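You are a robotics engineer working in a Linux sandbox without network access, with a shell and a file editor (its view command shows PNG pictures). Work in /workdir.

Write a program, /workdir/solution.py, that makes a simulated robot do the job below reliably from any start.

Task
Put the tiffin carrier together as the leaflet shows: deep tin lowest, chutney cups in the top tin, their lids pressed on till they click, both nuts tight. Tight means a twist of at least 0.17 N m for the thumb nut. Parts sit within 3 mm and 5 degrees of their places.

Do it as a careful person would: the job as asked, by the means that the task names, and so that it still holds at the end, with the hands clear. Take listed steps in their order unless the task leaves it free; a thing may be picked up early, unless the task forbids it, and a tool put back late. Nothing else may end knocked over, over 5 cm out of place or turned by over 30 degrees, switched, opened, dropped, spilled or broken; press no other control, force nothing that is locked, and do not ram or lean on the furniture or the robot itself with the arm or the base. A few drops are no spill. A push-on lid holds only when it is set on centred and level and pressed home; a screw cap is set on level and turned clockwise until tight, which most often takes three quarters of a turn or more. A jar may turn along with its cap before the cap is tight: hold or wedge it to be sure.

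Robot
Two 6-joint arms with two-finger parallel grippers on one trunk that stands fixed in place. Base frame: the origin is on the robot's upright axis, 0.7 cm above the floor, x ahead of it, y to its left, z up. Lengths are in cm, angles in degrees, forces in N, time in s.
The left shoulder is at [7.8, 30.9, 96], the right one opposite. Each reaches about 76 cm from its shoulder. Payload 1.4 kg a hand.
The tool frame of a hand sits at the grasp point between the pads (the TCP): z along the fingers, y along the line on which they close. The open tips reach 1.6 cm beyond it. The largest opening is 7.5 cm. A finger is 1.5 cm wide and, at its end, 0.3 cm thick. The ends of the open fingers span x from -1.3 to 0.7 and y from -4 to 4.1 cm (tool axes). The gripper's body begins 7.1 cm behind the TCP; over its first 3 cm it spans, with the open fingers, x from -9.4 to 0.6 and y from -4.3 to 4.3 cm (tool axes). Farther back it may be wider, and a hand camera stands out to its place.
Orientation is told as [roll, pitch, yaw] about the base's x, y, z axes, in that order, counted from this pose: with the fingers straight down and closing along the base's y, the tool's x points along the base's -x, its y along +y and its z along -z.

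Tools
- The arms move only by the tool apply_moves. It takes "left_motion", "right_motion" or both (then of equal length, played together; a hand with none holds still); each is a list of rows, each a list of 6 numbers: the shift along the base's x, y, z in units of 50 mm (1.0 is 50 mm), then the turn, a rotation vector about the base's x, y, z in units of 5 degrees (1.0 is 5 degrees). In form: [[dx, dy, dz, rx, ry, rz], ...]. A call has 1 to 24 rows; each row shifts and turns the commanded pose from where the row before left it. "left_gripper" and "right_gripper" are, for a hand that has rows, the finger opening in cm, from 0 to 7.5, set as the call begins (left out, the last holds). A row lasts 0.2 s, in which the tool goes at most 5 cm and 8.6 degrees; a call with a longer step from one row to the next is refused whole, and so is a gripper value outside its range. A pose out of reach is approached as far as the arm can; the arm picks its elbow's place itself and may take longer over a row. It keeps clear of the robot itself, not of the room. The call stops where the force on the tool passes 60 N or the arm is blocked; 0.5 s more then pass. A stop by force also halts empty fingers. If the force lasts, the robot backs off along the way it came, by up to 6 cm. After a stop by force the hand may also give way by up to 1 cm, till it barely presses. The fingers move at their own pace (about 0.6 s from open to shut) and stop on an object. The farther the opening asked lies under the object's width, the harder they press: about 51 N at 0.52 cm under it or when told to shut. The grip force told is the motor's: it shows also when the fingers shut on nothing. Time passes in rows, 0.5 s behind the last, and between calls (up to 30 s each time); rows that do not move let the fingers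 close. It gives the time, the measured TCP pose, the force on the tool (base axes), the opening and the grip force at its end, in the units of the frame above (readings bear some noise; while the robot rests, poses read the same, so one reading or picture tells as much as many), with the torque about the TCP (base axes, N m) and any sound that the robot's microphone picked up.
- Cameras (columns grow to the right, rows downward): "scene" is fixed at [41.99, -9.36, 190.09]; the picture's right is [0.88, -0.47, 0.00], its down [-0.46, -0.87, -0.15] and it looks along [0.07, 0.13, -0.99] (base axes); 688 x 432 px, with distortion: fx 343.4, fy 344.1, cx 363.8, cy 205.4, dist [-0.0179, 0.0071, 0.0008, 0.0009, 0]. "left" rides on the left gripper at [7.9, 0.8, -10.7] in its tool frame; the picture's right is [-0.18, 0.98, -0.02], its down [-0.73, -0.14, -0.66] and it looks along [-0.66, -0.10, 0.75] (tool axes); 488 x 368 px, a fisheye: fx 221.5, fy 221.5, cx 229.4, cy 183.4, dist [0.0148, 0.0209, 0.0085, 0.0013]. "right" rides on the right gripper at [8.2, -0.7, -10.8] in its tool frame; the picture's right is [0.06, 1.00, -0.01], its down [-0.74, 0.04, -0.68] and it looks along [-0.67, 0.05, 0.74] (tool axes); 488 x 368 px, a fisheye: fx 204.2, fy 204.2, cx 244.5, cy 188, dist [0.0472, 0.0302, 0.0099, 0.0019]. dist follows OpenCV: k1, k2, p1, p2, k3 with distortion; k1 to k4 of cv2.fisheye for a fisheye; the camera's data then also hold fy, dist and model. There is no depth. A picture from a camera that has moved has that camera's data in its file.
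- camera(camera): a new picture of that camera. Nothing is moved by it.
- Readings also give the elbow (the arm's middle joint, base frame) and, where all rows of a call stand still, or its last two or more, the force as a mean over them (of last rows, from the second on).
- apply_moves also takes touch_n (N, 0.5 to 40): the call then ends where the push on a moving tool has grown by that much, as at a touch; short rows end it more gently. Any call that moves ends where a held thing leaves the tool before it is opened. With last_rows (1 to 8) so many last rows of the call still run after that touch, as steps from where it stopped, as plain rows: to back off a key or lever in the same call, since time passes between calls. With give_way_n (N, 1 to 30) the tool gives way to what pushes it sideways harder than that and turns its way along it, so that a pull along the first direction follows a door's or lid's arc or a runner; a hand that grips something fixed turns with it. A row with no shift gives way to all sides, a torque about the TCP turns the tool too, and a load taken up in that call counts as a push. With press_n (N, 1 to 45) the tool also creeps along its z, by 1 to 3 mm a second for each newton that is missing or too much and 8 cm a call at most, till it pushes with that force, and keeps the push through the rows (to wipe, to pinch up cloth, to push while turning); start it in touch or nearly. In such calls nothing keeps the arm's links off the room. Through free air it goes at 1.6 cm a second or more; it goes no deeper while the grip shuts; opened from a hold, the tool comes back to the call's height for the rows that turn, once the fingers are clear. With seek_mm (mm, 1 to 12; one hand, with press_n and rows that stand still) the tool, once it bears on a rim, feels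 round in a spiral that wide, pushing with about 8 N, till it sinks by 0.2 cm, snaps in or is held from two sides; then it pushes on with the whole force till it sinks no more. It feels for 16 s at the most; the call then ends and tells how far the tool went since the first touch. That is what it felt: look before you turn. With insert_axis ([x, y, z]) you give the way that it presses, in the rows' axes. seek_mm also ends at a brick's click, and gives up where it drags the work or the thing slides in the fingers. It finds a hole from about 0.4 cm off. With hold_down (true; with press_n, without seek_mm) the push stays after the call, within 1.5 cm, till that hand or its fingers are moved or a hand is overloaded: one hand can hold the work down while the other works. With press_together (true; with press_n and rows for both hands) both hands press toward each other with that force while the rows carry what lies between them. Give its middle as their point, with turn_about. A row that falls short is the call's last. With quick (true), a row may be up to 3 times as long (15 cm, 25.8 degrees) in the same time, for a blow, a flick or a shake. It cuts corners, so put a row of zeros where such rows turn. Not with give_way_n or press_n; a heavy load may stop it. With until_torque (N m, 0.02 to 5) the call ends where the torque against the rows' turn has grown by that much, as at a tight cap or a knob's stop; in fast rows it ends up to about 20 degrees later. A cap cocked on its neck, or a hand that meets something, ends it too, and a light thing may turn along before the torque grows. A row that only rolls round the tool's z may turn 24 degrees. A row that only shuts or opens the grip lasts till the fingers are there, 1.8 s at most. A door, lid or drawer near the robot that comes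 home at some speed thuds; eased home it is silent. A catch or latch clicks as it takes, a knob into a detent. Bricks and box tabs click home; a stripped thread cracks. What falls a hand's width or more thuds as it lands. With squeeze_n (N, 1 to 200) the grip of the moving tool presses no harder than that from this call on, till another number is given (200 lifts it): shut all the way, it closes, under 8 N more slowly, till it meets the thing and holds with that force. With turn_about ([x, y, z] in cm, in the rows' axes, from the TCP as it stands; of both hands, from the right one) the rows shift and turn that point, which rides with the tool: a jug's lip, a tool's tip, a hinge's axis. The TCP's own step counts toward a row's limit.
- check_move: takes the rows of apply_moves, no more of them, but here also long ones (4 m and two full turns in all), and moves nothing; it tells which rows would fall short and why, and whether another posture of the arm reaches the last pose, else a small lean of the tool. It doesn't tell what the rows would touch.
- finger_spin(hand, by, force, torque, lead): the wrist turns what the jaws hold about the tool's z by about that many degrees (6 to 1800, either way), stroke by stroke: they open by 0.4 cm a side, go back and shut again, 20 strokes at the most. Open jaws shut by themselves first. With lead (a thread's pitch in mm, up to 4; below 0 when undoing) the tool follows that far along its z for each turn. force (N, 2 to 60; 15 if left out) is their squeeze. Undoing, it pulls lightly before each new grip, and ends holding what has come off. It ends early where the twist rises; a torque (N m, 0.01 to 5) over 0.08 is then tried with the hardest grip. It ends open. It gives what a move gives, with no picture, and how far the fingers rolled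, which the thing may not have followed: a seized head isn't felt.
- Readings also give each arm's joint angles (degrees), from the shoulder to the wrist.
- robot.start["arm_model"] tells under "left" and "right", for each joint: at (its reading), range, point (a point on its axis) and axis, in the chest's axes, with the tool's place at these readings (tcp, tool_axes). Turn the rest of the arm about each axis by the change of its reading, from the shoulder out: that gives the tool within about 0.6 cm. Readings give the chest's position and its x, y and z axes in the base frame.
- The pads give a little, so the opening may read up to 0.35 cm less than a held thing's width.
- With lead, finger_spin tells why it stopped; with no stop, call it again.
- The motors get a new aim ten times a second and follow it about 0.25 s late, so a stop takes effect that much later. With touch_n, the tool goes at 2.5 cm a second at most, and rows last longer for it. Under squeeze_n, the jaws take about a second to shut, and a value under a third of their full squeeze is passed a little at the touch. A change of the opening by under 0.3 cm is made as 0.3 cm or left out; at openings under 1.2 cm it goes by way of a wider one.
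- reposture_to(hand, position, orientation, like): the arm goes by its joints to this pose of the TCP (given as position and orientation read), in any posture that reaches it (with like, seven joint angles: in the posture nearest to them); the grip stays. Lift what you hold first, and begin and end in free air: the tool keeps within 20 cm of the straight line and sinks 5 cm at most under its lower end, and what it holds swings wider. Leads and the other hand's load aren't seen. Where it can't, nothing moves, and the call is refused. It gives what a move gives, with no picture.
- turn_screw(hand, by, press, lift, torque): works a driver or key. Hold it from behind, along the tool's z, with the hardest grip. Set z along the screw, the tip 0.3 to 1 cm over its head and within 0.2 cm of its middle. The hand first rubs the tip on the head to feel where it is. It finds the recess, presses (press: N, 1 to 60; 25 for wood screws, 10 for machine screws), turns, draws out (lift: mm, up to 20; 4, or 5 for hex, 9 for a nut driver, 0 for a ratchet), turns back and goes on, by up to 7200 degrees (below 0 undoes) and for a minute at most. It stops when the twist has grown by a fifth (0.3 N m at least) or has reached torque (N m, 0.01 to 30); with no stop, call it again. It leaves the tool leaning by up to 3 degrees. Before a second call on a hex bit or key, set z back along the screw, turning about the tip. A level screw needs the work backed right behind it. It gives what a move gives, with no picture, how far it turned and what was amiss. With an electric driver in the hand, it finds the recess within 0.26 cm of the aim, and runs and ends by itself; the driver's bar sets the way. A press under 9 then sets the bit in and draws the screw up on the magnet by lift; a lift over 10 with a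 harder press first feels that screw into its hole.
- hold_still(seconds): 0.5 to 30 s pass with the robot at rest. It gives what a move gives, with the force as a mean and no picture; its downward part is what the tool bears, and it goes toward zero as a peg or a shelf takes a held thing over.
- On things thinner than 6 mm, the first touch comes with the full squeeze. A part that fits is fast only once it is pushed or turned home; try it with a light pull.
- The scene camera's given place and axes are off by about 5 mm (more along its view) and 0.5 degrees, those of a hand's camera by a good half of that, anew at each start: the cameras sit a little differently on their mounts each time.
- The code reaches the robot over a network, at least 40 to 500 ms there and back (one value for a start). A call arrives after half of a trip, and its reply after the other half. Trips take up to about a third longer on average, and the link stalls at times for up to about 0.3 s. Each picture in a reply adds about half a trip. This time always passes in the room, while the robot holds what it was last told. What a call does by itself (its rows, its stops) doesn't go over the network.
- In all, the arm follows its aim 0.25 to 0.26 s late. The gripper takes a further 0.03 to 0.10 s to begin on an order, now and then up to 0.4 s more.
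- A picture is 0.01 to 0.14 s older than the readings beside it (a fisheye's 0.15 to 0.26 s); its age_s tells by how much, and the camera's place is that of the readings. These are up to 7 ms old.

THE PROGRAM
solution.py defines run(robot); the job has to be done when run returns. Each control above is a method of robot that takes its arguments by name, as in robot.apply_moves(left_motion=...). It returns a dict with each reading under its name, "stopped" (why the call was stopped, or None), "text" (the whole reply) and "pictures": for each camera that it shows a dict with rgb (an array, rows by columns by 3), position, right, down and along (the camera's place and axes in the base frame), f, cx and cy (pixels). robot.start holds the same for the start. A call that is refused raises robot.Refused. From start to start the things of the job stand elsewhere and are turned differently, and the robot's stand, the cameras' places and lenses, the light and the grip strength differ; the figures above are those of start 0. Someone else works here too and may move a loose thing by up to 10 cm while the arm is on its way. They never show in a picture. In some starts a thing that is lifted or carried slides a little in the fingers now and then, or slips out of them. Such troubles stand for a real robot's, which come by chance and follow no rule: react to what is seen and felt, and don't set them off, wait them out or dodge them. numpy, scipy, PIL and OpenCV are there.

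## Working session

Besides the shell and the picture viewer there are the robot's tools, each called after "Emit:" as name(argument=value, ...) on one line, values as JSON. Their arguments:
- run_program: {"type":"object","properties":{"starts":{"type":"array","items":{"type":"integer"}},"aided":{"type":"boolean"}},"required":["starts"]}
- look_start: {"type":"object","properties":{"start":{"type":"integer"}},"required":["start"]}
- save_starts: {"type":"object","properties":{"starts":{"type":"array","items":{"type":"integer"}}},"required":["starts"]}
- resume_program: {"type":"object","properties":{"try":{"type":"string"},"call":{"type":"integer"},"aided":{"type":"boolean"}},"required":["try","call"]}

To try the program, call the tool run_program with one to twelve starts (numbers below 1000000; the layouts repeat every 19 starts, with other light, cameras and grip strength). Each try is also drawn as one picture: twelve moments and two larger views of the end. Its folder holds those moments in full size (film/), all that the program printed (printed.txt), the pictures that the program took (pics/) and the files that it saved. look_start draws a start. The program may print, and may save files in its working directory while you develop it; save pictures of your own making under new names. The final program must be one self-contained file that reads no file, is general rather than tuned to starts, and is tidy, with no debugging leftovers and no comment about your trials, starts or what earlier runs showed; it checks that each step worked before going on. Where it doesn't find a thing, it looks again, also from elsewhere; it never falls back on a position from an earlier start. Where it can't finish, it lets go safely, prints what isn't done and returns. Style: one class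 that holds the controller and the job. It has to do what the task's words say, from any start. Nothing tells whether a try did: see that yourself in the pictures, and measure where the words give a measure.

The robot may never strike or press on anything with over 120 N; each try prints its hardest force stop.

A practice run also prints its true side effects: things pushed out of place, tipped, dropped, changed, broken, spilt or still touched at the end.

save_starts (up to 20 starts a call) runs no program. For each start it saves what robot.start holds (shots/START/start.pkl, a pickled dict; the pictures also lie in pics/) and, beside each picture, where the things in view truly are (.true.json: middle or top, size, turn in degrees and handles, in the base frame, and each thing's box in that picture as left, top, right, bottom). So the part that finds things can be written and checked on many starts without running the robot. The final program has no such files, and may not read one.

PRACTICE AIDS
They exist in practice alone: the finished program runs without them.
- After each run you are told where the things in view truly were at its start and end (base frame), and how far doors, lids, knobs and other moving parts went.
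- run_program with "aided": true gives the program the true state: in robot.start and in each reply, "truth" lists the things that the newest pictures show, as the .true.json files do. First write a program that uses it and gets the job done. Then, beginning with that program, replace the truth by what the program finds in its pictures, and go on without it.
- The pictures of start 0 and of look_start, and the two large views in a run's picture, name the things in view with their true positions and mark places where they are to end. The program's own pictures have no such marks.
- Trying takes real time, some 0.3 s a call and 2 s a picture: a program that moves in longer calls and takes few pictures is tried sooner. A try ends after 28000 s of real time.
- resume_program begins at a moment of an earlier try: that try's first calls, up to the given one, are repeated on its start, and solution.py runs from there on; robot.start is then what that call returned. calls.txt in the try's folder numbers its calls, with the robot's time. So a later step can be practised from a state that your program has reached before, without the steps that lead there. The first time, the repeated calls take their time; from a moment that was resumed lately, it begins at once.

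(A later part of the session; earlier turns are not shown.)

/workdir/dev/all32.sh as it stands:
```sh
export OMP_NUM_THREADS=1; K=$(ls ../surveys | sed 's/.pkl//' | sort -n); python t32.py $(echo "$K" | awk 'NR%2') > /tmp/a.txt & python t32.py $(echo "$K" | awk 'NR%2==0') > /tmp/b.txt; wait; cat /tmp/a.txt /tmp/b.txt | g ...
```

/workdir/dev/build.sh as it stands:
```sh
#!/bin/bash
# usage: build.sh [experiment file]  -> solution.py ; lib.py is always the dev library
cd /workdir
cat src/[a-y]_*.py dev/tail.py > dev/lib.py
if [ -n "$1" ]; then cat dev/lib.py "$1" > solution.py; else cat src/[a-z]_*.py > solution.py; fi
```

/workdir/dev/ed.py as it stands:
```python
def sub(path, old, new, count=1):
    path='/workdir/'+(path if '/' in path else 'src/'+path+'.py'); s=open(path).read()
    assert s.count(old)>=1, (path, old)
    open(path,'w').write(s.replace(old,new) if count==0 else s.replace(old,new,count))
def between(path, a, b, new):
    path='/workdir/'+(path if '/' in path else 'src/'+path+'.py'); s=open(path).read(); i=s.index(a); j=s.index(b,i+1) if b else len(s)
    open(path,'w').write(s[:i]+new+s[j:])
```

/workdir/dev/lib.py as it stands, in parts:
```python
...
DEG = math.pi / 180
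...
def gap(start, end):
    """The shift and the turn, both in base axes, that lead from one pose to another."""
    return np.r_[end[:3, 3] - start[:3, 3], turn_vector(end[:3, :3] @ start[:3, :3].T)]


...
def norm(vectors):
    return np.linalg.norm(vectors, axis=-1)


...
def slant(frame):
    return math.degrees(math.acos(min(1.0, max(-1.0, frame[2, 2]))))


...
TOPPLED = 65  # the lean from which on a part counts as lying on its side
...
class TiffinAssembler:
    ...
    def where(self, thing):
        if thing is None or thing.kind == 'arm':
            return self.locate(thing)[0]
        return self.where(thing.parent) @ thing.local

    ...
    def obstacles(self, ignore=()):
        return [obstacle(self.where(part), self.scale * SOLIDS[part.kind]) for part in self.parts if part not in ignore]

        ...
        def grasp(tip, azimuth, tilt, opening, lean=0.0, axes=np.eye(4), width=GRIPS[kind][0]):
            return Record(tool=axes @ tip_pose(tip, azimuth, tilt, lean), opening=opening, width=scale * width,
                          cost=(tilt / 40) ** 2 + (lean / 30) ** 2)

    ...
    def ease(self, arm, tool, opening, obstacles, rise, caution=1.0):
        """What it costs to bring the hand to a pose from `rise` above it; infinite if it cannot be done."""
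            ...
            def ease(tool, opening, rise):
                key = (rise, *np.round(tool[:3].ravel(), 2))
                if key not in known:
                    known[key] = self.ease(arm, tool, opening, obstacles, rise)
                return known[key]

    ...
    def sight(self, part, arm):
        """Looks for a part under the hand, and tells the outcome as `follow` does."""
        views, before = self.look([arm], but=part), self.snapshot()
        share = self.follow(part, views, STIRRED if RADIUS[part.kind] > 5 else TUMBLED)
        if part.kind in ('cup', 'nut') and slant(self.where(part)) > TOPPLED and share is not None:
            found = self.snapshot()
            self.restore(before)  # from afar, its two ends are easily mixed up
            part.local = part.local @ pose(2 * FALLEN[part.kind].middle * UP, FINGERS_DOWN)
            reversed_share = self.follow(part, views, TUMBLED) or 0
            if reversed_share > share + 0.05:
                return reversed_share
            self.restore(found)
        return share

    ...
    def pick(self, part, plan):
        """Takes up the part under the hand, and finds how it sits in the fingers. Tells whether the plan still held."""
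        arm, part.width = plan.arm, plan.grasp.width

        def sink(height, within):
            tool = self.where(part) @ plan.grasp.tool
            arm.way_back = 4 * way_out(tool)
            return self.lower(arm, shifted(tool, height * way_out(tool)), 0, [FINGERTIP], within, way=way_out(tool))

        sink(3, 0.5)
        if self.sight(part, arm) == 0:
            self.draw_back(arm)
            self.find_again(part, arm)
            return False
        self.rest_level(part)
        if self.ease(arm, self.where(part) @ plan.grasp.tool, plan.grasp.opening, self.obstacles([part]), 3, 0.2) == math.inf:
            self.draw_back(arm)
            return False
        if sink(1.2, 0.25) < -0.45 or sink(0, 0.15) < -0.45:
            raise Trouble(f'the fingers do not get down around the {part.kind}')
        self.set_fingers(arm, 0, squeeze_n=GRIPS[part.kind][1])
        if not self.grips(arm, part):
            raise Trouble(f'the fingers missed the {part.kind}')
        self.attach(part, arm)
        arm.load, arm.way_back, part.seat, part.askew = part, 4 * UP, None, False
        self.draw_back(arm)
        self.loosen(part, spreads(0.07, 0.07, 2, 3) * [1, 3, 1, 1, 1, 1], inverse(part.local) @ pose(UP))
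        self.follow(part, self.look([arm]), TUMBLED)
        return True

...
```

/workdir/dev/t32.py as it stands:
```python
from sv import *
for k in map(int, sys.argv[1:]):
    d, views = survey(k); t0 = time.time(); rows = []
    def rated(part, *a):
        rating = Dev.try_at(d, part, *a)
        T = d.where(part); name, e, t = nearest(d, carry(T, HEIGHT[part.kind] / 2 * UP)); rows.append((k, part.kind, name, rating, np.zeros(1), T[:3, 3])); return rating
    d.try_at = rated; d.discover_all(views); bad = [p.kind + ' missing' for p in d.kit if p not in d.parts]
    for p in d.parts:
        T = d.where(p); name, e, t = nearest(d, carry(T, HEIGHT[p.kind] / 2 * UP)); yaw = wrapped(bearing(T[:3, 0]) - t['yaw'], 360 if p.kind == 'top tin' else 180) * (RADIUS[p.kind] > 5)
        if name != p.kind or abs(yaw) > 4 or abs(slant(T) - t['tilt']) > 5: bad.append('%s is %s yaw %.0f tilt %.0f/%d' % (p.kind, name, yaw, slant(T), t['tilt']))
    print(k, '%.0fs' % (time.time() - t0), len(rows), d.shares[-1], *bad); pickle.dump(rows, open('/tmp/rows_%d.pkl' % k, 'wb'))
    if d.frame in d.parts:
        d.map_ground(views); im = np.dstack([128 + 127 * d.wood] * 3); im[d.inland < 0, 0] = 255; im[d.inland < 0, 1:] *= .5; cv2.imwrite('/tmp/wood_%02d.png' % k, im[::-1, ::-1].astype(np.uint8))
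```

```bash
cd /workdir; cat src/i_press.py src/j_screw.py src/k_job.py src/z_run.py; cat dev/x17.py
```

```text
    # ------------------------------------------------------------ pressing the cups' lids on

    def plan_press(self, lid):
        """The arm, and its tool's pose on the lid, that press hardest for a given lead of the command."""
        top, obstacles = carry(self.where(lid), self.scale * HEIGHT[lid.kind] * UP), self.obstacles([lid])
        best = Record(cost=math.inf)
        for arm, aside, tilt in itertools.product(self.arms, range(-45, 46, 15), range(0, 55, 3)):
            tool = hand_pose(top, bearing(top - arm.foot) + aside, tilt)
            tool = tool @ pose([-min(FINGER_BACK, 0.1 + tilt / 15), 0, -FINGERTIP[2]])
            cost = 0.3 * self.ease(arm, tool, 0, obstacles, 1)
            if cost < best.cost:
                cost += strain(lead(arm, joint_angles(arm, tool)[0], -30 * UP, top)) * 8
                if cost < best.cost:
                    best = Record(cost=cost, arm=arm, tool=shifted(tool, -self.where(lid)[:3, 3]))
        if best.cost == math.inf:
            raise Trouble('no hand reaches a cup lid to press it')
        return best.arm, best.tool

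    def press(self, lid):
        """Presses a lid with shut fingertips, ever harder, until it clicks or the arm can do no more."""
        arm, offset = self.plan_press(lid)

        def above(height):
            return shifted(offset, self.where(lid)[:3, 3] + height * UP)

        self.park(self.other(arm))
        self.set_fingers(arm, 0, squeeze_n=200)
        hover = self.within_reach(arm, above(3), 4)
        self.travel(arm, hover)
        self.closing, arm.way_back = lid, (hover - above(-1))[:3, 3]
        self.check_carrier(self.look([arm]))
        self.lower(arm, above(0.2), 0.25, [FINGERTIP], 0.15)
        base, angles, aims = arm.reading, arm.angles, []
        try:
            for force in np.arange(2.5, 53, 2.5):
                aim = advanced(base, lead(arm, angles, -force * UP, carry(base, FINGERTIP)))
                slid = norm((carry(arm.reading, FINGERTIP) - carry(base, FINGERTIP))[:2])
                if lid.fast or strain(gap(arm.reading, aim)) > 1.1 or slid > 1.5:
                    break
                aims.append(aim)
                self.send(arm, [aim], 1.0)
            self.send(arm, aims[::-1] + [base], 2.5)
        except Trouble:  # the jolt of a stiff lid going home stops the arm
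            self.relax(arm)
        self.draw_back(arm)
        self.loosen(lid, spreads(0.05, 0.15, 1, 0))

    # ------------------------------------------------------------ turning the nuts

    def plan_stroke(self, arm, nut, screens):
        """The tool's poses along the widest clockwise stroke, in the frame's axes and counted from the nut."""
        centre, obstacles = self.where(nut)[:3, 3], self.obstacles([nut])
        tip = centre + (self.scale * HEIGHT['nut'] - 0.85) * UP
        points, best, best_worth = self.surface(arm, NUT_OPENING), [], -math.inf
        shanks = points[points[:, 2] < 0]  # these must not brush the handle, which would jump off the other rod
        for tilt in TILTS:
            stroke = []
            for azimuth in bearing(centre - arm.foot) + np.arange(90, -91, -STROKE_STEP):
                tool = tip_pose(tip, azimuth, tilt)
                free = (self.spare(arm, tool) > 5 and self.clearance(carry(tool, shanks), obstacles, HANDLE_GAP) >= HANDLE_GAP
                        and self.clearance(carry(tool, points[::4]), screens, HAND_GAP) >= HAND_GAP)
                stroke = stroke + [inverse(self.nut_axes(nut)) @ tool] if free else []
                worth = min(len(stroke), 47) - tilt / 3
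                if len(stroke) > 12 and worth > best_worth:
                    best, best_worth = stroke[-47:], worth
        if not best:
            raise Trouble('there is no room to turn a nut')
        return best[1 - len(best) % 2:]

    def nut_axes(self, nut):
        return self.where(self.frame) @ pose(nut.local[:3, 3])

    def rod(self, arm, z):
        """A point of the rod on an arm's side, in the frame's axes."""
        return self.scale * np.array([math.copysign(SPAN, -arm.mirror * self.where(self.frame)[1, 0]), 0, z])

    def plan_hold(self, arm, screens):
        """The tool's pose, in the frame's axes, at a tin's lug on the arm's side and far from the screens."""
        frame, obstacles, best = self.where(self.frame), self.scenery(arm), None
        for tin, aside, tilt in itertools.product(TINS[:2], range(-24, 25, 6), (50, 57, 65, 75)):
            lug = carry(frame, self.rod(arm, STACK[tin] + MARKS[tin][0, 2] - 0.1))
            tool = hand_pose(lug, bearing(frame[:3, 3] - lug) + aside, tilt) @ pose([0.15, 0, -0.95])
            if min(self.spare(arm, tool), self.spare(arm, tool @ pose(-4 * UP))) > 5:
                points = carry(tool, self.surface(arm, LUG_OPENING))
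                room = self.clearance(points, obstacles, 1)
                cost = (aside / 12) ** 2 + 0.3 / (room + 0.01) + np.mean([20 / (self.clearance(points, [each], 10) + 0.1)
                                                                          for each in screens])
                if room > 0.03 and (best is None or cost < best[0]):
                    best = cost, inverse(frame) @ tool
        if best is None:
            raise Trouble('no hand can hold the carrier')
        return best[1]

    def hold_carrier(self, arm, screens):
        """Takes the carrier by a lug, and turns it square to the robot. If the other hand holds it, that one lets
        go only now: with one nut tight and the other loose, the carrier may creep over the table."""
        other, hold = self.other(arm), self.plan_hold(arm, screens)
        if other.way_back is None:
            self.clear_hands()
        self.park(arm)
        self.set_fingers(arm, LUG_OPENING)
        self.travel(arm, self.where(self.frame) @ hold @ pose(-4 * UP))
        arm.way_back = -4.5 * self.where(arm)[:3, 2]
        for back in (2.2, 1.0, 0.0):
            if back:
                self.check_carrier(self.look([arm]))
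            self.home_in(arm, self.where(self.frame) @ hold @ pose(-back * UP))
        self.set_fingers(arm, 0, squeeze_n=200)
        if abs(arm.width - 2 * TIN.lug) > 0.45:
            raise Trouble('the fingers missed the lug')
        if other.way_back is not None:
            self.let_go(other)
            self.park(other)
        frame = self.where(self.frame)
        askew = wrapped(bearing(frame[:3, 3]) - bearing(frame[:3, 1]), 180)
        if abs(askew) > 6:
            self.glide(arm, frame @ level([0, 0, 0], askew) @ inverse(frame) @ self.where(arm), 0.3)
            self.relax(arm)
            self.frame.local = self.frame.local @ level([0, 0, 0], 0.7 * askew)
        self.check_carrier(self.look([arm]))

    def let_go(self, arm):
        """Frees a hand that holds on to something fixed."""
        self.relax(arm)
        self.set_fingers(arm, min(7.5, arm.width + 1.0))
        self.draw_back(arm)

    def twist(self, arm, centre):
        """The torque that a nut at this place puts up against being screwed down."""
        return (arm.moment + np.cross(self.where(arm)[:3, 3] - centre, arm.force) / 100)[2]

    def feel_stroke(self, arm, nut, aims, centre):
        """Turns a nut step by step until it is tight. Returns how many of the aims that took."""
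        twists, done = nut.twists, 0
        while not nut.fast and done < len(aims) - (1 if twists[-1] > SNUG else 7):
            steps = 1 if twists[-1] > SNUG else 3
            self.send(arm, aims[done + 1:done + steps + 1])
            done += steps
            twists.append(self.twist(arm, centre))
            nut.fast = min(twists[-2:]) > TIGHT or sum(twists[-40:]) > 40 * SLIPPING
        return done

    def screw(self, arm, nut, turns):
        """Screws down a nut until it has made so many turns or is tight. The other hand takes and keeps hold of the carrier."""
        holder = self.other(arm)
        if nut.turned >= turns:
            return
        nut.fast, nut.twists = False, [0.0]
        self.hold_carrier(holder, [obstacle(self.nut_axes(nut) @ tool, hand_tubes(NUT_OPENING, arm.mount))
                                   for tool in self.plan_stroke(arm, nut, [])[::6]])
        stroke = self.plan_stroke(arm, nut, self.limbs(holder, 5))
        done = len(stroke) // 2
        self.set_fingers(arm, NUT_OPENING)
        self.travel(arm, self.within_reach(arm, shifted(self.nut_axes(nut) @ stroke[done], 3 * UP)))
        arm.way_back = 3 * UP
        self.check_carrier(self.look(self.arms))
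        axes = home = self.nut_axes(nut)
        for height in (1.2, 0):
            self.home_in(arm, shifted(axes @ stroke[done], height * UP), 0.2)
        for _ in range(60):
            self.aim_anew(arm)
            self.send(arm, [self.reading_for(arm, shifted(axes @ tool, 0.15 * UP)) for tool in stroke[:done + 1:2][::-1]])
            self.check_carrier(self.look([arm]))
            axes = self.nut_axes(nut)
            self.home_in(arm, axes @ stroke[0], 0.2)
            # Each stroke drags the carrier a little, so it also leads it back.
            homeward = np.linspace(0, 0.6, len(stroke))[:, None] * (home - axes)[:3, 3] * [1, 1, 0]
            aims = [self.reading_for(arm, shifted(axes @ tool, back - 0.1 * UP)) for tool, back in zip(stroke, homeward)]
            if nut.turned < FREE_TURNS:
                self.set_fingers(arm, 0, squeeze_n=20)
                self.send(arm, aims[2::2])
                done = len(aims) - 1
            else:
                self.set_fingers(arm, 0, squeeze_n=200)
                done = self.feel_stroke(arm, nut, aims, axes[:3, 3])
            if not self.grips(arm, nut):
                nut.fast, nut.turned = False, 0.0
                raise Trouble('the fingers slipped off a nut')
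            nut.turned += done * STROKE_STEP / 360
            sunk = np.clip(PITCH * done * STROKE_STEP / 360, 0, max(0.0, nut.local[2, 3] - self.scale * STACK['nut']))
            nut.local = shifted(nut.local, -sunk * UP)
            if nut.fast or nut.turned >= turns:
                break
            self.relax(arm)
            self.set_fingers(arm, NUT_OPENING)
        else:
            raise Trouble('a nut does not get tight')
        self.loosen(nut, spreads(0, 0.15, 0, 0))
        self.relax(holder)
        self.let_go(arm)
        self.check_carrier(self.look(self.arms))

    # ------------------------------------------------------------ the job

    def place_frame(self):
        """Stands the frame near the robot and square to it, where the arms press hardest and have most room to turn."""
        even = self.evenness() * (self.wood < 0)
        free = (even > 6.8) & (self.inland > 9.5) & (self.inland < 30)
        for side in (SPAN, -SPAN):
            free &= on_grid(even, GRID + [0, side, 0]) > 2.2
        for part in self.kit[1:]:
            if RADIUS[part.kind] > 5:
                free &= norm((GRID - self.where(part)[:3, 3])[..., :2]) > 17
        here = self.where(self.frame)[:3, 3] * [1, 1, 0]
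        spot = min([here, *GRID[free]], key=lambda spot: norm((spot - HANDY) * [1, 0.4, 0]))
        if norm(spot - here) < 3:
            return
        for part in self.kit[1:]:
            if RADIUS[part.kind] < 5 and norm((self.where(part)[:3, 3] - spot)[:2]) < 13.5:
                places = self.free_places(part, [spot + [4, -14, 0]], [spot, here])
                if not self.relocate(part, [all_round(place) for place in places]):
                    return
        self.relocate(self.frame, [[level(spot + self.table * UP, bearing(spot) + side) for side in (90, -90)]])
        place = self.where(self.frame)
        self.assume(self.frame, None, level([*place[:2, 3], self.table], bearing(place[:3, 0])), spreads(9, 0.15, 0.15, 90))

    def thread(self, kind):
        """Lowers a tin, the tiffin's lid or the handle over the rods."""
        seats = all_round(self.scale * STACK[kind] * UP, 180)
        if kind == 'top tin':  # one ring for a cup goes toward the robot
            seats = [min(seats, key=lambda seat: carry(self.where(self.frame) @ seat, seat_places()[2])[0])]
        free = HEIGHT['frame'] - STACK[kind]
        self.mount(kind, seats, self.scale * (free - MARKS[kind][0, 2] + 0.2), self.scale * free + 2.2)

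    def cup_place(self, index):
        tin = self.kit[KIT.index('top tin')]
        return carry(tin.local, self.scale * (seat_places()[index] + TIN.floor * UP))

    def put_cup(self, index):
        self.mount('cup', all_round(self.cup_place(index)), 0.55, 6.3)

    def close_cup(self, index):
        place = self.nearest('cup', self.cup_place(index)).local[:3, 3] + self.scale * CAP.rest * UP
        lid = self.mount('cup lid', all_round(place, 7.5), 0.62, 3.9)
        if not lid.fast:
            self.press(lid)
        if not lid.fast:
            lid.askew = True
            raise Trouble('a cup lid does not click')

    def fasten(self, arm, turns=math.inf):
        """Screws down the nut on an arm's side, after setting it on its rod if it is not there yet."""
        if self.setbacks and all(nut.parent is None for nut in self.kit[-2:]):
            self.thread('handle')
        self.screw(arm, self.mount('nut', all_round(self.rod(arm, NUT.rest)), 0.6, 2.5), turns)

    def inspect(self):
        """Makes sure that the handle lies over both rods, under both nuts."""
        self.free_hands()
        for nut in self.kit[-2:]:
            views = self.look_at(nut)
            for part in (self.kit[KIT.index('handle')], nut):
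                if not self.seated(part, views):
                    raise Trouble(f'the {part.kind} does not sit right')

    def free_hands(self):
        """Lets go of all that the hands hold on to but do not carry."""
        for arm in self.arms:
            if arm.load and not self.grips(arm, arm.load):
                self.forget(arm.load)
                arm.load = None
            if arm.way_back is not None and not arm.load:
                self.let_go(arm)

    def empty_hands(self):
        """Gets both hands free, and puts down what they carry."""
        self.free_hands()
        for arm in self.arms:
            if arm.load:
                self.draw_back(arm)
                self.park(self.other(arm))
                self.put_aside(arm, [self.where(arm.load)[:3, 3], arm.foot + [30, 0, 0]])
        self.clear_hands()

    def attempt(self, step):
        """Does a step, and after a mishap sorts things out and tries again. Tells whether it got done."""
        for count in range(8):
            self.setbacks = count
            try:
                if count:
                    self.empty_hands()
                    self.survey()
                step()
                return True
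            except (Trouble, self.robot.Refused) as trouble:
                print(f'Setback: {trouble}')
        return False

    def assemble(self):
        steps = [('finding the parts', self.survey), ('placing the frame', self.place_frame)]
        steps += [(kind, partial(self.thread, kind)) for kind in TINS]
        steps += [(f'cup {3 - index}', partial(self.put_cup, index)) for index in (2, 1, 0)]
        steps += [(f'lid of cup {3 - index}', partial(self.close_cup, index)) for index in (2, 1, 0)]
        steps += [(kind, partial(self.thread, kind)) for kind in ('tiffin lid', 'handle')]
        # A nut that is driven home alone levers the handle up, so the first one is only run down.
        steps += [('left nut', partial(self.fasten, self.left, FREE_TURNS)), ('right nut', partial(self.fasten, self.right))]
        steps += [(f'tightening the {arm.name} nut', partial(self.fasten, arm)) for arm in self.arms]
        steps += [('the last check', self.inspect)]
        while steps and self.attempt(steps[0][1]):
            steps.pop(0)
        self.attempt(self.empty_hands)
        print('Not done: ' + ', '.join(name for name, _ in steps) if steps else 'The tiffin carrier is put together.')


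def run(robot):
    TiffinAssembler(robot).assemble()


def run(robot):
    main(robot, lambda d: d.assemble())
```

```bash
cd /workdir/dev; cat > e.py <<'EOF'
from ed import *
sub('h_handle', "if part.kind in ('cup', 'nut') and slant(self.where(part)) > TOPPLED and share is not None:", "if part.kind == 'nut' and slant(self.where(part)) > TOPPLED and share is not None:")
sub('h_handle', """        arm, part.width = plan.arm, plan.grasp.width
""", """        arm, place, part.width = plan.arm, self.where(part), plan.grasp.width
""")
sub('h_handle', """        if self.ease(arm, self.where(part) @ plan.grasp.tool, plan.grasp.opening, self.obstacles([part]), 3, 0.2) == math.inf:
""", """        cost = self.ease(arm, self.where(part) @ plan.grasp.tool, plan.grasp.opening, self.obstacles([part]), 3, 0.2)
        if cost == math.inf or norm(gap(place, self.where(part))[3:]) > 25 * DEG:
""")
EOF
python e.py; cd ..; bash dev/build.sh dev/x17.py; cp dev/lib.py dev/libs/lib038.py; cd dev; time bash all32.sh 2>&1 | tail -40 | cut -c1-150
```

```text
1 23s 25 0.71/11210;3 20s 18 0.72/10035;6 28s 30 0.63/10489;11 27s 38 0.65/11089;19 17s 17 0.70/10947;21 28s 29 0.63/10292 nut is nut yaw -0 tilt 2/9;
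frame true ['21:0.61', '26:0.61', '11:0.63'] med 0.68 false 58 ['1:0.38 -', '9:0.36 -', '1:0.35 -']
top tin true ['11:0.64', '23:0.64', '5:0.65'] med 0.69 false 4 ['19:0.43 shallow tin', '21:0.42 shallow tin', '2:0.41 shallow tin']
tiffin lid true ['25:0.49', '23:0.56', '6:0.59'] med 0.73 false 28 ['6:0.33 shallow tin', '6:0.15 -', '6:0.14 -']
deep tin true ['23:0.60', '22:0.61', '12:0.64'] med 0.69 false 14 ['22:0.42 shallow tin', '23:0.38 shallow tin', '22:0.25 -']
shallow tin true ['6:0.54', '11:0.61', '22:0.63'] med 0.70 false 14 ['6:0.19 -', '6:0.18 cup', '6:0.17 -']
handle true ['23:0.67', '20:0.69', '1:0.70'] med 0.78 false 0 []
cup lid true ['25:0.65', '12:0.70', '25:0.73'] med 0.80 false 0 []
cup true ['27:0.55', '11:0.60', '11:0.60'] med 0.72 false 34 ['26:0.29 -', '27:0.23 handle', '26:0.22 -']
nut true ['12:-0.70', '23:0.49', '23:0.50'] med 0.66 false 61 ['9:0.37 -', '21:0.28 -', '12:0.28 -']
real	3m53.159s
user	6m55.344s
sys	0m2.575s
```

Emit:
run_program(starts=[133,134,135,136,137,138,139,140,141,142,143], aided=true)

```text
start 133: the program ran to its end; ended at 3422 s after 2276 calls; force stops 0; side effects: none; picture: runs/038_start133/film.png
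truly, at the start (base frame, cm): tiffin frame middle [59.6, -3.3, 81.5], turned -103.0 degrees; deep tiffin tin middle [52.1, 32.5, 76.9], turned -72.0 degrees; shallow tiffin tin middle [53.7, 17.7, 76.1], turned -2.0 degrees; top tiffin tin middle [69.4, 14.0, 76.7], turned -49.0 degrees; tiffin lid middle [71.3, 32.0, 75.4], turned 124.0 degrees; tiffin handle middle [66.0, -29.2, 76.6], turned 89.0 degrees; chutney cup middle [48.9, -29.3, 75.7], turned 32.0 degrees; chutney cup middle [41.0, -32.8, 74.9], turned 67.0 degrees; chutney cup middle [48.3, -3.1, 74.9], turned -180.0 degrees; cup lid middle [50.8, -18.9, 74.6], turned 63.0 degrees; cup lid middle [55.4, -27.7, 74.6], turned -107.0 degrees; cup lid middle [50.3, -35.1, 74.6], turned 90.0 degrees; thumb nut middle [42.4, -10.8, 74.0], turned -60.0 degrees; thumb nut middle [54.2, -43.8, 74.0], turned -149.0 degrees; cup board middle [57.9, -26.2, 73.7], turned -94.0 degrees
truly, at the end (base frame, cm): tiffin frame middle [50.6, -5.2, 81.5], turned -102.0 degrees; deep tiffin tin middle [50.7, -5.2, 77.1], turned -102.0 degrees; shallow tiffin tin middle [50.6, -5.1, 81.6], turned -102.0 degrees; top tiffin tin middle [50.7, -5.1, 85.7], turned -102.0 degrees; tiffin lid middle [50.7, -5.1, 88.9], turned 78.0 degrees; tiffin handle middle [50.8, -5.1, 91.0], turned 78.0 degrees; thumb nut middle [52.1, 1.7, 89.5], turned 1.0 degrees; thumb nut middle [49.1, -12.0, 89.5], turned -77.0 degrees
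truly, parts that move: brown carton back wall turns from 90 (shut) to 0 (open) degrees: 178 at the start, 178 to 178 on the way, 178 at the end
 0.1
[2274] CHECKPOINT 18
[2274] STEP 19 empty_hands [] t=3417
[2276] CHECKPOINT 19
The tiffin carrier is put together.
[2276] real 8008 s, cpu 156 s

start 134: the program ran to its end; ended at 4343 s after 3104 calls; force stops 0; side effects: none; picture: runs/038_start134/film.png
truly, at the start (base frame, cm): tiffin frame middle [59.0, -10.8, 81.7], turned -91.0 degrees; deep tiffin tin middle [52.9, 6.2, 77.3], turned 41.0 degrees; shallow tiffin tin middle [55.2, 23.3, 76.4], turned 164.0 degrees; top tiffin tin middle [69.1, 5.9, 77.0], turned -54.0 degrees; tiffin lid middle [74.4, 24.3, 75.7], turned 174.0 degrees; tiffin handle middle [45.9, -35.9, 76.9], turned -71.0 degrees; chutney cup middle [68.9, -47.7, 75.2], turned 124.0 degrees; chutney cup middle [43.8, -18.1, 75.2], turned 96.0 degrees; chutney cup middle [40.5, -29.7, 75.6], turned 105.0 degrees; cup lid middle [43.8, -10.7, 74.0], turned -135.0 degrees; cup lid middle [53.6, -30.5, 74.9], turned -15.0 degrees; cup lid middle [36.6, -40.6, 74.0], turned 179.0 degrees; thumb nut middle [52.8, -39.8, 75.1], turned 148.0 degrees; thumb nut middle [57.5, -28.1, 75.1], turned -51.0 degrees; cup board middle [54.5, -33.3, 74.0], turned -99.0 degrees; tin board middle [62.4, 15.1, 74.0], turned -99.0 degrees
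truly, at the end (base frame, cm): tiffin frame middle [48.9, -13.3, 81.7], turned -118.0 degrees; deep tiffin tin middle [48.9, -13.4, 77.4], turned 63.0 degrees; shallow tiffin tin middle [49.0, -13.3, 81.8], turned 63.0 degrees; top tiffin tin middle [49.0, -13.3, 85.9], turned -118.0 degrees; tiffin lid middle [49.0, -13.4, 89.1], turned 62.0 degrees; tiffin handle middle [49.0, -13.4, 91.2], turned -118.0 degrees; thumb nut middle [52.2, -7.1, 89.8], turned 98.0 degrees; thumb nut middle [45.7, -19.5, 89.6], turned 115.0 degrees; cup board middle [54.6, -33.5, 74.0], turned -98.0 degrees
truly, parts that move: brown carton left bottom flap turns from 90 (shut) to 0 (open) degrees: 0 at the start, 0 to 0 on the way, 0 at the end; brown carton back bottom flap turns from 90 (shut) to 0 (open) degrees: 0 at the start, 0 to 0 on the way, 0 at the end; brown carton back wall turns from 90 (shut) to 0 (open) degrees: 178 at the start, 178 to 178 on the way, 178 at the end
 0.2
[3102] CHECKPOINT 18
[3102] STEP 19 empty_hands [] t=4337
[3104] CHECKPOINT 19
The tiffin carrier is put together.
[3104] real 8746 s, cpu 281 s

start 135: the program ran to its end; ended at 2909 s after 2155 calls; force stops 0; side effects: none; picture: runs/038_start135/film.png
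truly, at the start (base frame, cm): tiffin frame middle [48.5, -3.9, 82.1], turned -106.0 degrees; deep tiffin tin middle [45.0, 34.0, 77.4], turned 138.0 degrees; shallow tiffin tin middle [43.4, 12.7, 76.5], turned -38.0 degrees; top tiffin tin middle [61.0, 12.0, 77.1], turned -52.0 degrees; tiffin lid middle [60.6, 28.0, 75.8], turned -50.0 degrees; tiffin handle middle [57.4, -28.3, 77.1], turned 81.0 degrees; chutney cup middle [34.1, -33.3, 76.1], turned 169.0 degrees; chutney cup middle [37.8, -17.8, 76.1], turned 15.0 degrees; chutney cup middle [35.6, -4.1, 75.4], turned -35.0 degrees; cup lid middle [49.9, -21.7, 75.0], turned -66.0 degrees; cup lid middle [47.3, -27.6, 75.0], turned 152.0 degrees; cup lid middle [42.9, -39.5, 74.7], turned 69.0 degrees; thumb nut middle [32.0, -44.0, 74.4], turned 172.0 degrees; thumb nut middle [33.3, -25.1, 74.5], turned -139.0 degrees; cup board middle [47.7, -27.9, 74.1], turned -97.0 degrees; tin board middle [54.4, 20.6, 74.1], turned -97.0 degrees
truly, at the end (base frame, cm): tiffin frame middle [41.9, -5.0, 82.1], turned -109.0 degrees; deep tiffin tin middle [41.9, -4.9, 77.7], turned 72.0 degrees; shallow tiffin tin middle [41.9, -4.9, 82.2], turned -108.0 degrees; top tiffin tin middle [42.0, -4.9, 86.4], turned -109.0 degrees; tiffin lid middle [41.9, -5.0, 89.8], turned -109.0 degrees; tiffin handle middle [41.9, -4.9, 91.9], turned 71.0 degrees; thumb nut middle [44.2, 1.9, 90.4], turned -159.0 degrees; thumb nut middle [39.5, -11.8, 90.3], turned -28.0 degrees; cup board middle [47.7, -27.9, 74.1], turned -97.0 degrees
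truly, parts that move: brown carton back bottom flap turns from 90 (shut) to 0 (open) degrees: 0 at the start, 0 to 0 on the way, 0 at the end
 0.1
[2153] CHECKPOINT 18
[2153] STEP 19 empty_hands [] t=2904
[2155] CHECKPOINT 19
The tiffin carrier is put together.
[2155] real 7095 s, cpu 191 s

start 136: the program ran to its end; ended at 2657 s after 2240 calls; force stops 0; side effects: none; picture: runs/038_start136/film.png
truly, at the start (base frame, cm): tiffin frame middle [52.5, 3.6, 81.6], turned -75.0 degrees; deep tiffin tin middle [42.5, 24.5, 77.3], turned 19.0 degrees; shallow tiffin tin middle [58.5, 44.6, 76.4], turned -5.0 degrees; top tiffin tin middle [57.2, 26.1, 77.0], turned -36.0 degrees; tiffin lid middle [36.4, 39.3, 75.7], turned 154.0 degrees; tiffin handle middle [66.8, -15.7, 76.9], turned 104.0 degrees; chutney cup middle [70.5, -29.0, 75.2], turned 10.0 degrees; chutney cup middle [60.4, -8.4, 76.0], turned 175.0 degrees; chutney cup middle [57.0, -32.9, 75.2], turned -165.0 degrees; cup lid middle [40.6, -8.5, 74.1], turned -172.0 degrees; cup lid middle [55.8, -19.2, 74.9], turned 21.0 degrees; cup lid middle [50.0, -12.2, 74.9], turned 109.0 degrees; thumb nut middle [51.2, -30.4, 74.4], turned -145.0 degrees; thumb nut middle [43.1, -1.9, 74.3], turned 6.0 degrees; tin board middle [48.2, 32.7, 74.1], turned -81.0 degrees
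truly, at the end (base frame, cm): tiffin frame middle [46.6, -0.2, 81.6], turned -100.0 degrees; deep tiffin tin middle [46.6, -0.1, 77.4], turned -100.0 degrees; shallow tiffin tin middle [46.6, -0.1, 81.7], turned -100.0 degrees; top tiffin tin middle [46.7, -0.1, 85.7], turned -100.0 degrees; tiffin lid middle [46.7, -0.3, 88.9], turned 80.0 degrees; tiffin handle middle [46.6, -0.3, 90.9], turned 80.0 degrees; thumb nut middle [45.4, -7.0, 89.3], turned -94.0 degrees; thumb nut middle [47.8, 6.6, 89.6], turned -16.0 degrees; tin board middle [48.2, 32.7, 74.1], turned -81.0 degrees
truly, parts that move: brown carton back bottom flap turns from 90 (shut) to 0 (open) degrees: 0 at the start, 0 to 0 on the way, 0 at the end
 0.2
[2238] CHECKPOINT 18
[2238] STEP 19 empty_hands [] t=2652
[2240] CHECKPOINT 19
The tiffin carrier is put together.
[2240] real 5256 s, cpu 159 s

start 137: the program ran to its end; ended at 2554 s after 2125 calls; force stops 0; side effects: none; picture: runs/038_start137/film.png
truly, at the start (base frame, cm): tiffin frame middle [48.8, -5.3, 81.9], turned -118.0 degrees; deep tiffin tin middle [42.3, 38.6, 77.5], turned 100.0 degrees; shallow tiffin tin middle [54.7, 21.3, 76.7], turned -39.0 degrees; top tiffin tin middle [41.9, 19.0, 77.3], turned 99.0 degrees; tiffin lid middle [67.5, 40.3, 75.7], turned 73.0 degrees; tiffin handle middle [59.7, -35.2, 77.2], turned -93.0 degrees; chutney cup middle [39.0, 3.6, 75.6], turned -124.0 degrees; chutney cup middle [43.2, -22.1, 76.3], turned -152.0 degrees; chutney cup middle [34.6, -5.7, 75.6], turned 100.0 degrees; cup lid middle [34.6, -16.0, 74.5], turned 165.0 degrees; cup lid middle [48.9, -26.9, 75.3], turned -1.0 degrees; cup lid middle [44.3, -37.4, 75.3], turned 66.0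 degrees; thumb nut middle [60.5, -18.7, 75.5], turned 107.0 degrees; thumb nut middle [36.4, -38.5, 75.1], turned -39.0 degrees; cup board middle [49.9, -28.0, 74.4], turned -95.0 degrees; tin board middle [50.2, 28.2, 74.4], turned -95.0 degrees
truly, at the end (base frame, cm): tiffin frame middle [42.9, -4.4, 81.9], turned -110.0 degrees; deep tiffin tin middle [42.9, -4.4, 77.7], turned -110.0 degrees; shallow tiffin tin middle [42.9, -4.4, 82.0], turned -110.0 degrees; top tiffin tin middle [43.0, -4.4, 85.9], turned -111.0 degrees; tiffin lid middle [43.0, -4.4, 89.0], turned 70.0 degrees; tiffin handle middle [43.0, -4.4, 91.1], turned -110.0 degrees; thumb nut middle [45.2, 1.9, 89.6], turned -170.0 degrees; thumb nut middle [40.5, -10.8, 89.6], turned -3.0 degrees; tin board middle [50.2, 28.2, 74.4], turned -95.0 degrees; cup board middle [49.9, -28.0, 74.4], turned -95.0 degrees
truly, parts that move: brown carton back bottom flap turns from 90 (shut) to 0 (open) degrees: 0 at the start, 0 to 0 on the way, 0 at the end; brown carton back top flap turns from 90 (shut) to 0 (open) degrees: 0 at the start, 0 to 0 on the way, 0 at the end
 0.1
[2123] CHECKPOINT 18
[2123] STEP 19 empty_hands [] t=2550
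[2125] CHECKPOINT 19
The tiffin carrier is put together.
[2125] real 5869 s, cpu 182 s

start 138: the program ran to its end; ended at 2653 s after 2189 calls; force stops 0; side effects: none; picture: runs/038_start138/film.png
truly, at the start (base frame, cm): tiffin frame middle [50.9, -5.3, 80.8], turned -85.0 degrees; deep tiffin tin middle [45.5, 28.9, 76.6], turned 175.0 degrees; shallow tiffin tin middle [42.5, 15.6, 75.8], turned 143.0 degrees; top tiffin tin middle [60.2, 13.9, 76.3], turned -49.0 degrees; tiffin lid middle [62.5, 29.1, 75.1], turned 5.0 degrees; tiffin handle middle [57.9, -26.9, 76.3], turned -77.0 degrees; chutney cup middle [32.2, -32.8, 74.6], turned -106.0 degrees; chutney cup middle [57.4, -38.1, 75.4], turned 67.0 degrees; chutney cup middle [52.3, -32.0, 75.4], turned -172.0 degrees; cup lid middle [38.7, -2.9, 73.5], turned 145.0 degrees; cup lid middle [44.5, -26.3, 74.3], turned -177.0 degrees; cup lid middle [46.0, -19.3, 74.3], turned -164.0 degrees; thumb nut middle [37.1, -26.9, 74.6], turned 99.0 degrees; thumb nut middle [38.4, -44.2, 73.8], turned -164.0 degrees; cup board middle [49.1, -26.8, 73.5], turned -94.0 degrees; tin board middle [53.1, 22.1, 73.5], turned -94.0 degrees
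truly, at the end (base frame, cm): tiffin frame middle [42.2, -5.6, 80.8], turned -106.0 degrees; deep tiffin tin middle [42.2, -5.6, 76.7], turned 75.0 degrees; shallow tiffin tin middle [42.2, -5.5, 80.9], turned 74.0 degrees; top tiffin tin middle [42.2, -5.6, 84.8], turned -106.0 degrees; tiffin lid middle [42.2, -5.6, 87.9], turned -106.0 degrees; tiffin handle middle [42.2, -5.6, 89.8], turned -106.0 degrees; thumb nut middle [40.4, -12.0, 88.4], turned 49.0 degrees; thumb nut middle [44.0, 0.8, 88.4], turned 51.0 degrees; cup board middle [49.1, -26.8, 73.5], turned -94.0 degrees
truly, parts that move: brown carton back wall turns from 90 (shut) to 0 (open) degrees: 178 at the start, 178 to 178 on the way, 178 at the end; brown carton back top flap turns from 90 (shut) to 0 (open) degrees: 0 at the start, 0 to 0 on the way, 0 at the end
 0.1
[2187] CHECKPOINT 18
[2187] STEP 19 empty_hands [] t=2649
[2189] CHECKPOINT 19
The tiffin carrier is put together.
[2189] real 6785 s, cpu 168 s

start 139: the program ran to its end; ended at 2705 s after 2362 calls; force stops 0; side effects: none; picture: runs/038_start139/film.png
truly, at the start (base frame, cm): tiffin frame middle [57.0, 7.8, 80.9], turned -92.0 degrees; deep tiffin tin middle [45.2, 31.8, 76.6], turned -17.0 degrees; shallow tiffin tin middle [40.6, 52.4, 75.8], turned 11.0 degrees; top tiffin tin middle [61.6, 28.8, 76.3], turned -49.0 degrees; tiffin lid middle [66.2, 51.4, 75.1], turned -157.0 degrees; tiffin handle middle [63.4, -15.7, 76.3], turned 74.0 degrees; chutney cup middle [46.3, 9.1, 74.6], turned 10.0 degrees; chutney cup middle [45.4, -32.4, 74.6], turned -170.0 degrees; chutney cup middle [40.0, 11.5, 74.6], turned 175.0 degrees; cup lid middle [49.8, -6.7, 74.4], turned 42.0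 degrees; cup lid middle [49.3, -14.6, 74.4], turned 43.0 degrees; cup lid middle [42.1, -8.7, 74.4], turned -129.0 degrees; thumb nut middle [55.7, -31.2, 73.8], turned 72.0 degrees; thumb nut middle [59.3, -5.7, 74.6], turned 113.0 degrees; tin board middle [54.2, 37.4, 73.5], turned -94.0 degrees; cup board middle [54.0, -13.9, 73.5], turned -89.0 degrees
truly, at the end (base frame, cm): tiffin frame middle [45.5, 6.3, 80.9], turned -95.0 degrees; deep tiffin tin middle [45.5, 6.4, 76.8], turned -95.0 degrees; shallow tiffin tin middle [45.5, 6.4, 80.9], turned -94.0 degrees; top tiffin tin middle [45.5, 6.4, 84.8], turned -95.0 degrees; tiffin lid middle [45.6, 6.3, 87.9], turned 85.0 degrees; tiffin handle middle [45.6, 6.2, 89.9], turned 85.0 degrees; thumb nut middle [46.1, 13.0, 88.5], turned 177.0 degrees; thumb nut middle [44.9, -0.4, 88.4], turned -57.0 degrees; tin board middle [54.2, 37.4, 73.5], turned -94.0 degrees
truly, parts that move: brown carton back bottom flap turns from 90 (shut) to 0 (open) degrees: 0 at the start, 0 to 0 on the way, 0 at the end
 0.1
[2360] CHECKPOINT 18
[2360] STEP 19 empty_hands [] t=2700
[2362] CHECKPOINT 19
The tiffin carrier is put together.
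[2362] real 6652 s, cpu 180 s

start 140: the program ran to its end; ended at 2513 s after 2260 calls; force stops 0; side effects: none; picture: runs/038_start140/film.png
truly, at the start (base frame, cm): tiffin frame middle [55.0, -11.6, 82.0], turned -119.0 degrees; deep tiffin tin middle [50.1, 8.8, 77.5], turned 134.0 degrees; shallow tiffin tin middle [71.0, 22.1, 76.6], turned -38.0 degrees; top tiffin tin middle [66.4, 3.9, 77.2], turned -63.0 degrees; tiffin lid middle [54.1, 26.8, 75.9], turned -54.0 degrees; tiffin handle middle [57.7, -39.5, 77.1], turned 82.0 degrees; chutney cup middle [41.2, -16.0, 75.4], turned -119.0 degrees; chutney cup middle [32.5, -23.2, 75.4], turned -139.0 degrees; chutney cup middle [33.2, -40.1, 76.2], turned 33.0 degrees; cup lid middle [54.7, -29.4, 75.0], turned 6.0 degrees; cup lid middle [47.3, -33.2, 75.0], turned -68.0 degrees; cup lid middle [44.4, -9.0, 74.2], turned -34.0 degrees; thumb nut middle [45.0, -44.7, 75.3], turned 56.0 degrees; thumb nut middle [42.2, -55.1, 74.5], turned 53.0 degrees; cup board middle [48.3, -35.1, 74.2], turned -104.0 degrees
truly, at the end (base frame, cm): tiffin frame middle [47.4, -12.8, 82.0], turned -111.0 degrees; deep tiffin tin middle [47.4, -12.8, 77.6], turned 69.0 degrees; shallow tiffin tin middle [47.4, -12.7, 82.1], turned -110.0 degrees; top tiffin tin middle [47.4, -12.7, 86.2], turned -111.0 degrees; tiffin lid middle [47.4, -12.9, 89.4], turned -111.0 degrees; tiffin handle middle [47.5, -12.9, 91.6], turned 69.0 degrees; thumb nut middle [49.9, -6.2, 90.1], turned 46.0 degrees; thumb nut middle [44.9, -19.5, 90.0], turned 132.0 degrees; cup board middle [48.4, -35.1, 74.2], turned -104.0 degrees
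truly, parts that move: brown carton back bottom flap turns from 90 (shut) to 0 (open) degrees: 0 at the start, 0 to 0 on the way, 0 at the end
 0.1
[2258] CHECKPOINT 18
[2258] STEP 19 empty_hands [] t=2508
[2260] CHECKPOINT 19
The tiffin carrier is put together.
[2260] real 5946 s, cpu 151 s

start 141: the program ran to its end; ended at 2774 s after 2137 calls; force stops 0; side effects: none; picture: runs/038_start141/film.png
truly, at the start (base frame, cm): tiffin frame middle [55.0, -2.3, 81.1], turned -114.0 degrees; deep tiffin tin middle [49.6, 17.6, 76.7], turned -176.0 degrees; shallow tiffin tin middle [48.6, 34.7, 75.8], turned 44.0 degrees; top tiffin tin middle [64.7, 16.1, 76.4], turned -54.0 degrees; tiffin lid middle [68.2, 32.2, 75.1], turned -17.0 degrees; tiffin handle middle [57.4, -27.3, 76.4], turned 96.0 degrees; chutney cup middle [42.6, -11.0, 75.4], turned 28.0 degrees; chutney cup middle [42.8, -5.5, 74.7], turned 159.0 degrees; chutney cup middle [41.6, -30.7, 75.4], turned 33.0 degrees; cup lid middle [52.6, -14.8, 74.3], turned 53.0 degrees; cup lid middle [47.3, -24.6, 74.3], turned -103.0 degrees; cup lid middle [44.2, 3.1, 73.6], turned 151.0 degrees; thumb nut middle [33.8, -16.5, 73.8], turned -163.0 degrees; thumb nut middle [35.9, -35.6, 73.8], turned 108.0 degrees; cup board middle [49.0, -22.7, 73.5], turned -102.0 degrees; tin board middle [57.9, 25.5, 73.5], turned -99.0 degrees
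truly, at the end (base frame, cm): tiffin frame middle [44.9, 0.5, 81.1], turned -91.0 degrees; deep tiffin tin middle [44.9, 0.5, 76.9], turned 89.0 degrees; shallow tiffin tin middle [44.9, 0.5, 81.2], turned -91.0 degrees; top tiffin tin middle [45.0, 0.5, 85.2], turned -91.0 degrees; tiffin lid middle [68.2, 32.2, 75.1], turned -17.0 degrees; tiffin handle middle [58.0, -27.2, 76.4], turned 96.0 degrees; chutney cup middle [46.6, -2.3, 84.9], turned -33.0 degrees; chutney cup middle [46.7, 3.3, 84.9], turned 151.0 degrees; cup lid middle [46.7, 3.3, 86.3], turned 97.0 degrees; cup lid middle [41.9, 0.6, 86.3], turned -97.0 degrees; cup lid middle [43.7, -0.1, 87.1], turned -156.0 degrees; thumb nut middle [33.8, -16.5, 73.8], turned -163.0 degrees; thumb nut middle [35.9, -35.6, 73.8], turned 108.0 degrees
truly, parts that move: brown carton back bottom flap turns from 90 (shut) to 0 (open) degrees: 0 at the start, 0 to 0 on the way, 0 at the end
id of cup 3, tiffin lid, handle, left nut, right nut, tightening the left nut, tightening the right nut, the last check
[2137] real 2906 s, cpu 379 s

start 142: the program ran to its end; ended at 2340 s after 2035 calls; force stops 0; side effects: none; picture: runs/038_start142/film.png
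truly, at the start (base frame, cm): tiffin frame middle [63.2, -1.7, 81.5], turned -80.0 degrees; deep tiffin tin middle [53.2, 18.5, 77.0], turned -40.0 degrees; shallow tiffin tin middle [53.5, 38.4, 76.1], turned -100.0 degrees; top tiffin tin middle [70.6, 15.2, 76.7], turned -54.0 degrees; tiffin lid middle [74.5, 34.5, 75.4], turned -93.0 degrees; tiffin handle middle [65.1, -25.2, 76.6], turned 84.0 degrees; chutney cup middle [53.1, -17.1, 75.6], turned -41.0 degrees; chutney cup middle [49.1, -42.1, 74.8], turned -20.0 degrees; chutney cup middle [48.8, -7.5, 74.8], turned 118.0 degrees; cup lid middle [40.5, -21.7, 73.7], turned -46.0 degrees; cup lid middle [53.7, -25.9, 74.5], turned -172.0 degrees; cup lid middle [60.2, -42.6, 73.7], turned -34.0 degrees; thumb nut middle [46.7, 4.5, 73.9], turned -125.0 degrees; thumb nut middle [45.2, -28.2, 74.7], turned 94.0 degrees; cup board middle [56.2, -24.5, 73.6], turned -99.0 degrees
truly, at the end (base frame, cm): tiffin frame middle [52.0, -3.5, 81.5], turned -94.0 degrees; deep tiffin tin middle [52.0, -3.4, 77.1], turned -95.0 degrees; shallow tiffin tin middle [51.9, -3.5, 81.6], turned -95.0 degrees; top tiffin tin middle [52.0, -3.4, 85.8], turned -94.0 degrees; tiffin lid middle [52.0, -3.5, 89.1], turned -95.0 degrees; tiffin handle middle [52.0, -3.5, 91.3], turned 86.0 degrees; thumb nut middle [52.5, 3.7, 89.7], turned 177.0 degrees; thumb nut middle [51.4, -10.7, 89.7], turned -37.0 degrees
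truly, parts that move: brown carton back bottom flap turns from 90 (shut) to 0 (open) degrees: 0 at the start, 0 to 0 on the way, 0 at the end
 0.0
[2033] CHECKPOINT 18
[2033] STEP 19 empty_hands [] t=2335
[2035] CHECKPOINT 19
The tiffin carrier is put together.
[2035] real 5228 s, cpu 141 s

start 143: the program ran to its end; ended at 3149 s after 2139 calls; force stops 0; side effects: none; picture: runs/038_start143/film.png
truly, at the start (base frame, cm): tiffin frame middle [55.7, -0.4, 81.6], turned -103.0 degrees; deep tiffin tin middle [44.7, 32.2, 77.4], turned -3.0 degrees; shallow tiffin tin middle [42.6, 18.3, 76.5], turned 150.0 degrees; top tiffin tin middle [60.2, 18.3, 77.1], turned -45.0 degrees; tiffin lid middle [60.1, 34.5, 75.9], turned 144.0 degrees; tiffin handle middle [62.8, -26.8, 77.1], turned 88.0 degrees; chutney cup middle [44.0, -34.9, 76.2], turned -105.0 degrees; chutney cup middle [41.6, 4.8, 75.4], turned 60.0 degrees; chutney cup middle [37.8, -30.8, 75.4], turned 80.0 degrees; cup lid middle [53.0, -14.8, 75.1], turned -52.0 degrees; cup lid middle [51.0, -26.6, 75.1], turned 67.0 degrees; cup lid middle [41.3, -7.3, 74.3], turned -71.0 degrees; thumb nut middle [56.8, -39.1, 74.6], turned 124.0 degrees; thumb nut middle [64.4, -7.7, 74.6], turned 17.0 degrees; cup board middle [53.5, -24.0, 74.3], turned -87.0 degrees; tin board middle [52.8, 25.7, 74.3], turned -90.0 degrees
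truly, at the end (base frame, cm): tiffin frame middle [44.3, -4.3, 81.6], turned -103.0 degrees; deep tiffin tin middle [44.4, -4.2, 77.5], turned -103.0 degrees; shallow tiffin tin middle [44.3, -4.3, 81.7], turned 77.0 degrees; top tiffin tin middle [44.4, -4.3, 85.6], turned -103.0 degrees; tiffin lid middle [44.4, -4.3, 88.6], turned 77.0 degrees; tiffin handle middle [44.4, -4.3, 90.6], turned 77.0 degrees; thumb nut middle [45.8, 2.2, 89.2], turned -174.0 degrees; thumb nut middle [42.8, -10.8, 89.1], turned 169.0 degrees
truly, parts that move: brown carton back bottom flap turns from 90 (shut) to 0 (open) degrees: 0 at the start, 0 to 0 on the way, 0 at the end
 0.2
[2137] CHECKPOINT 18
[2137] STEP 19 empty_hands [] t=3144
[2139] CHECKPOINT 19
The tiffin carrier is put together.
[2139] real 6895 s, cpu 200 s
```

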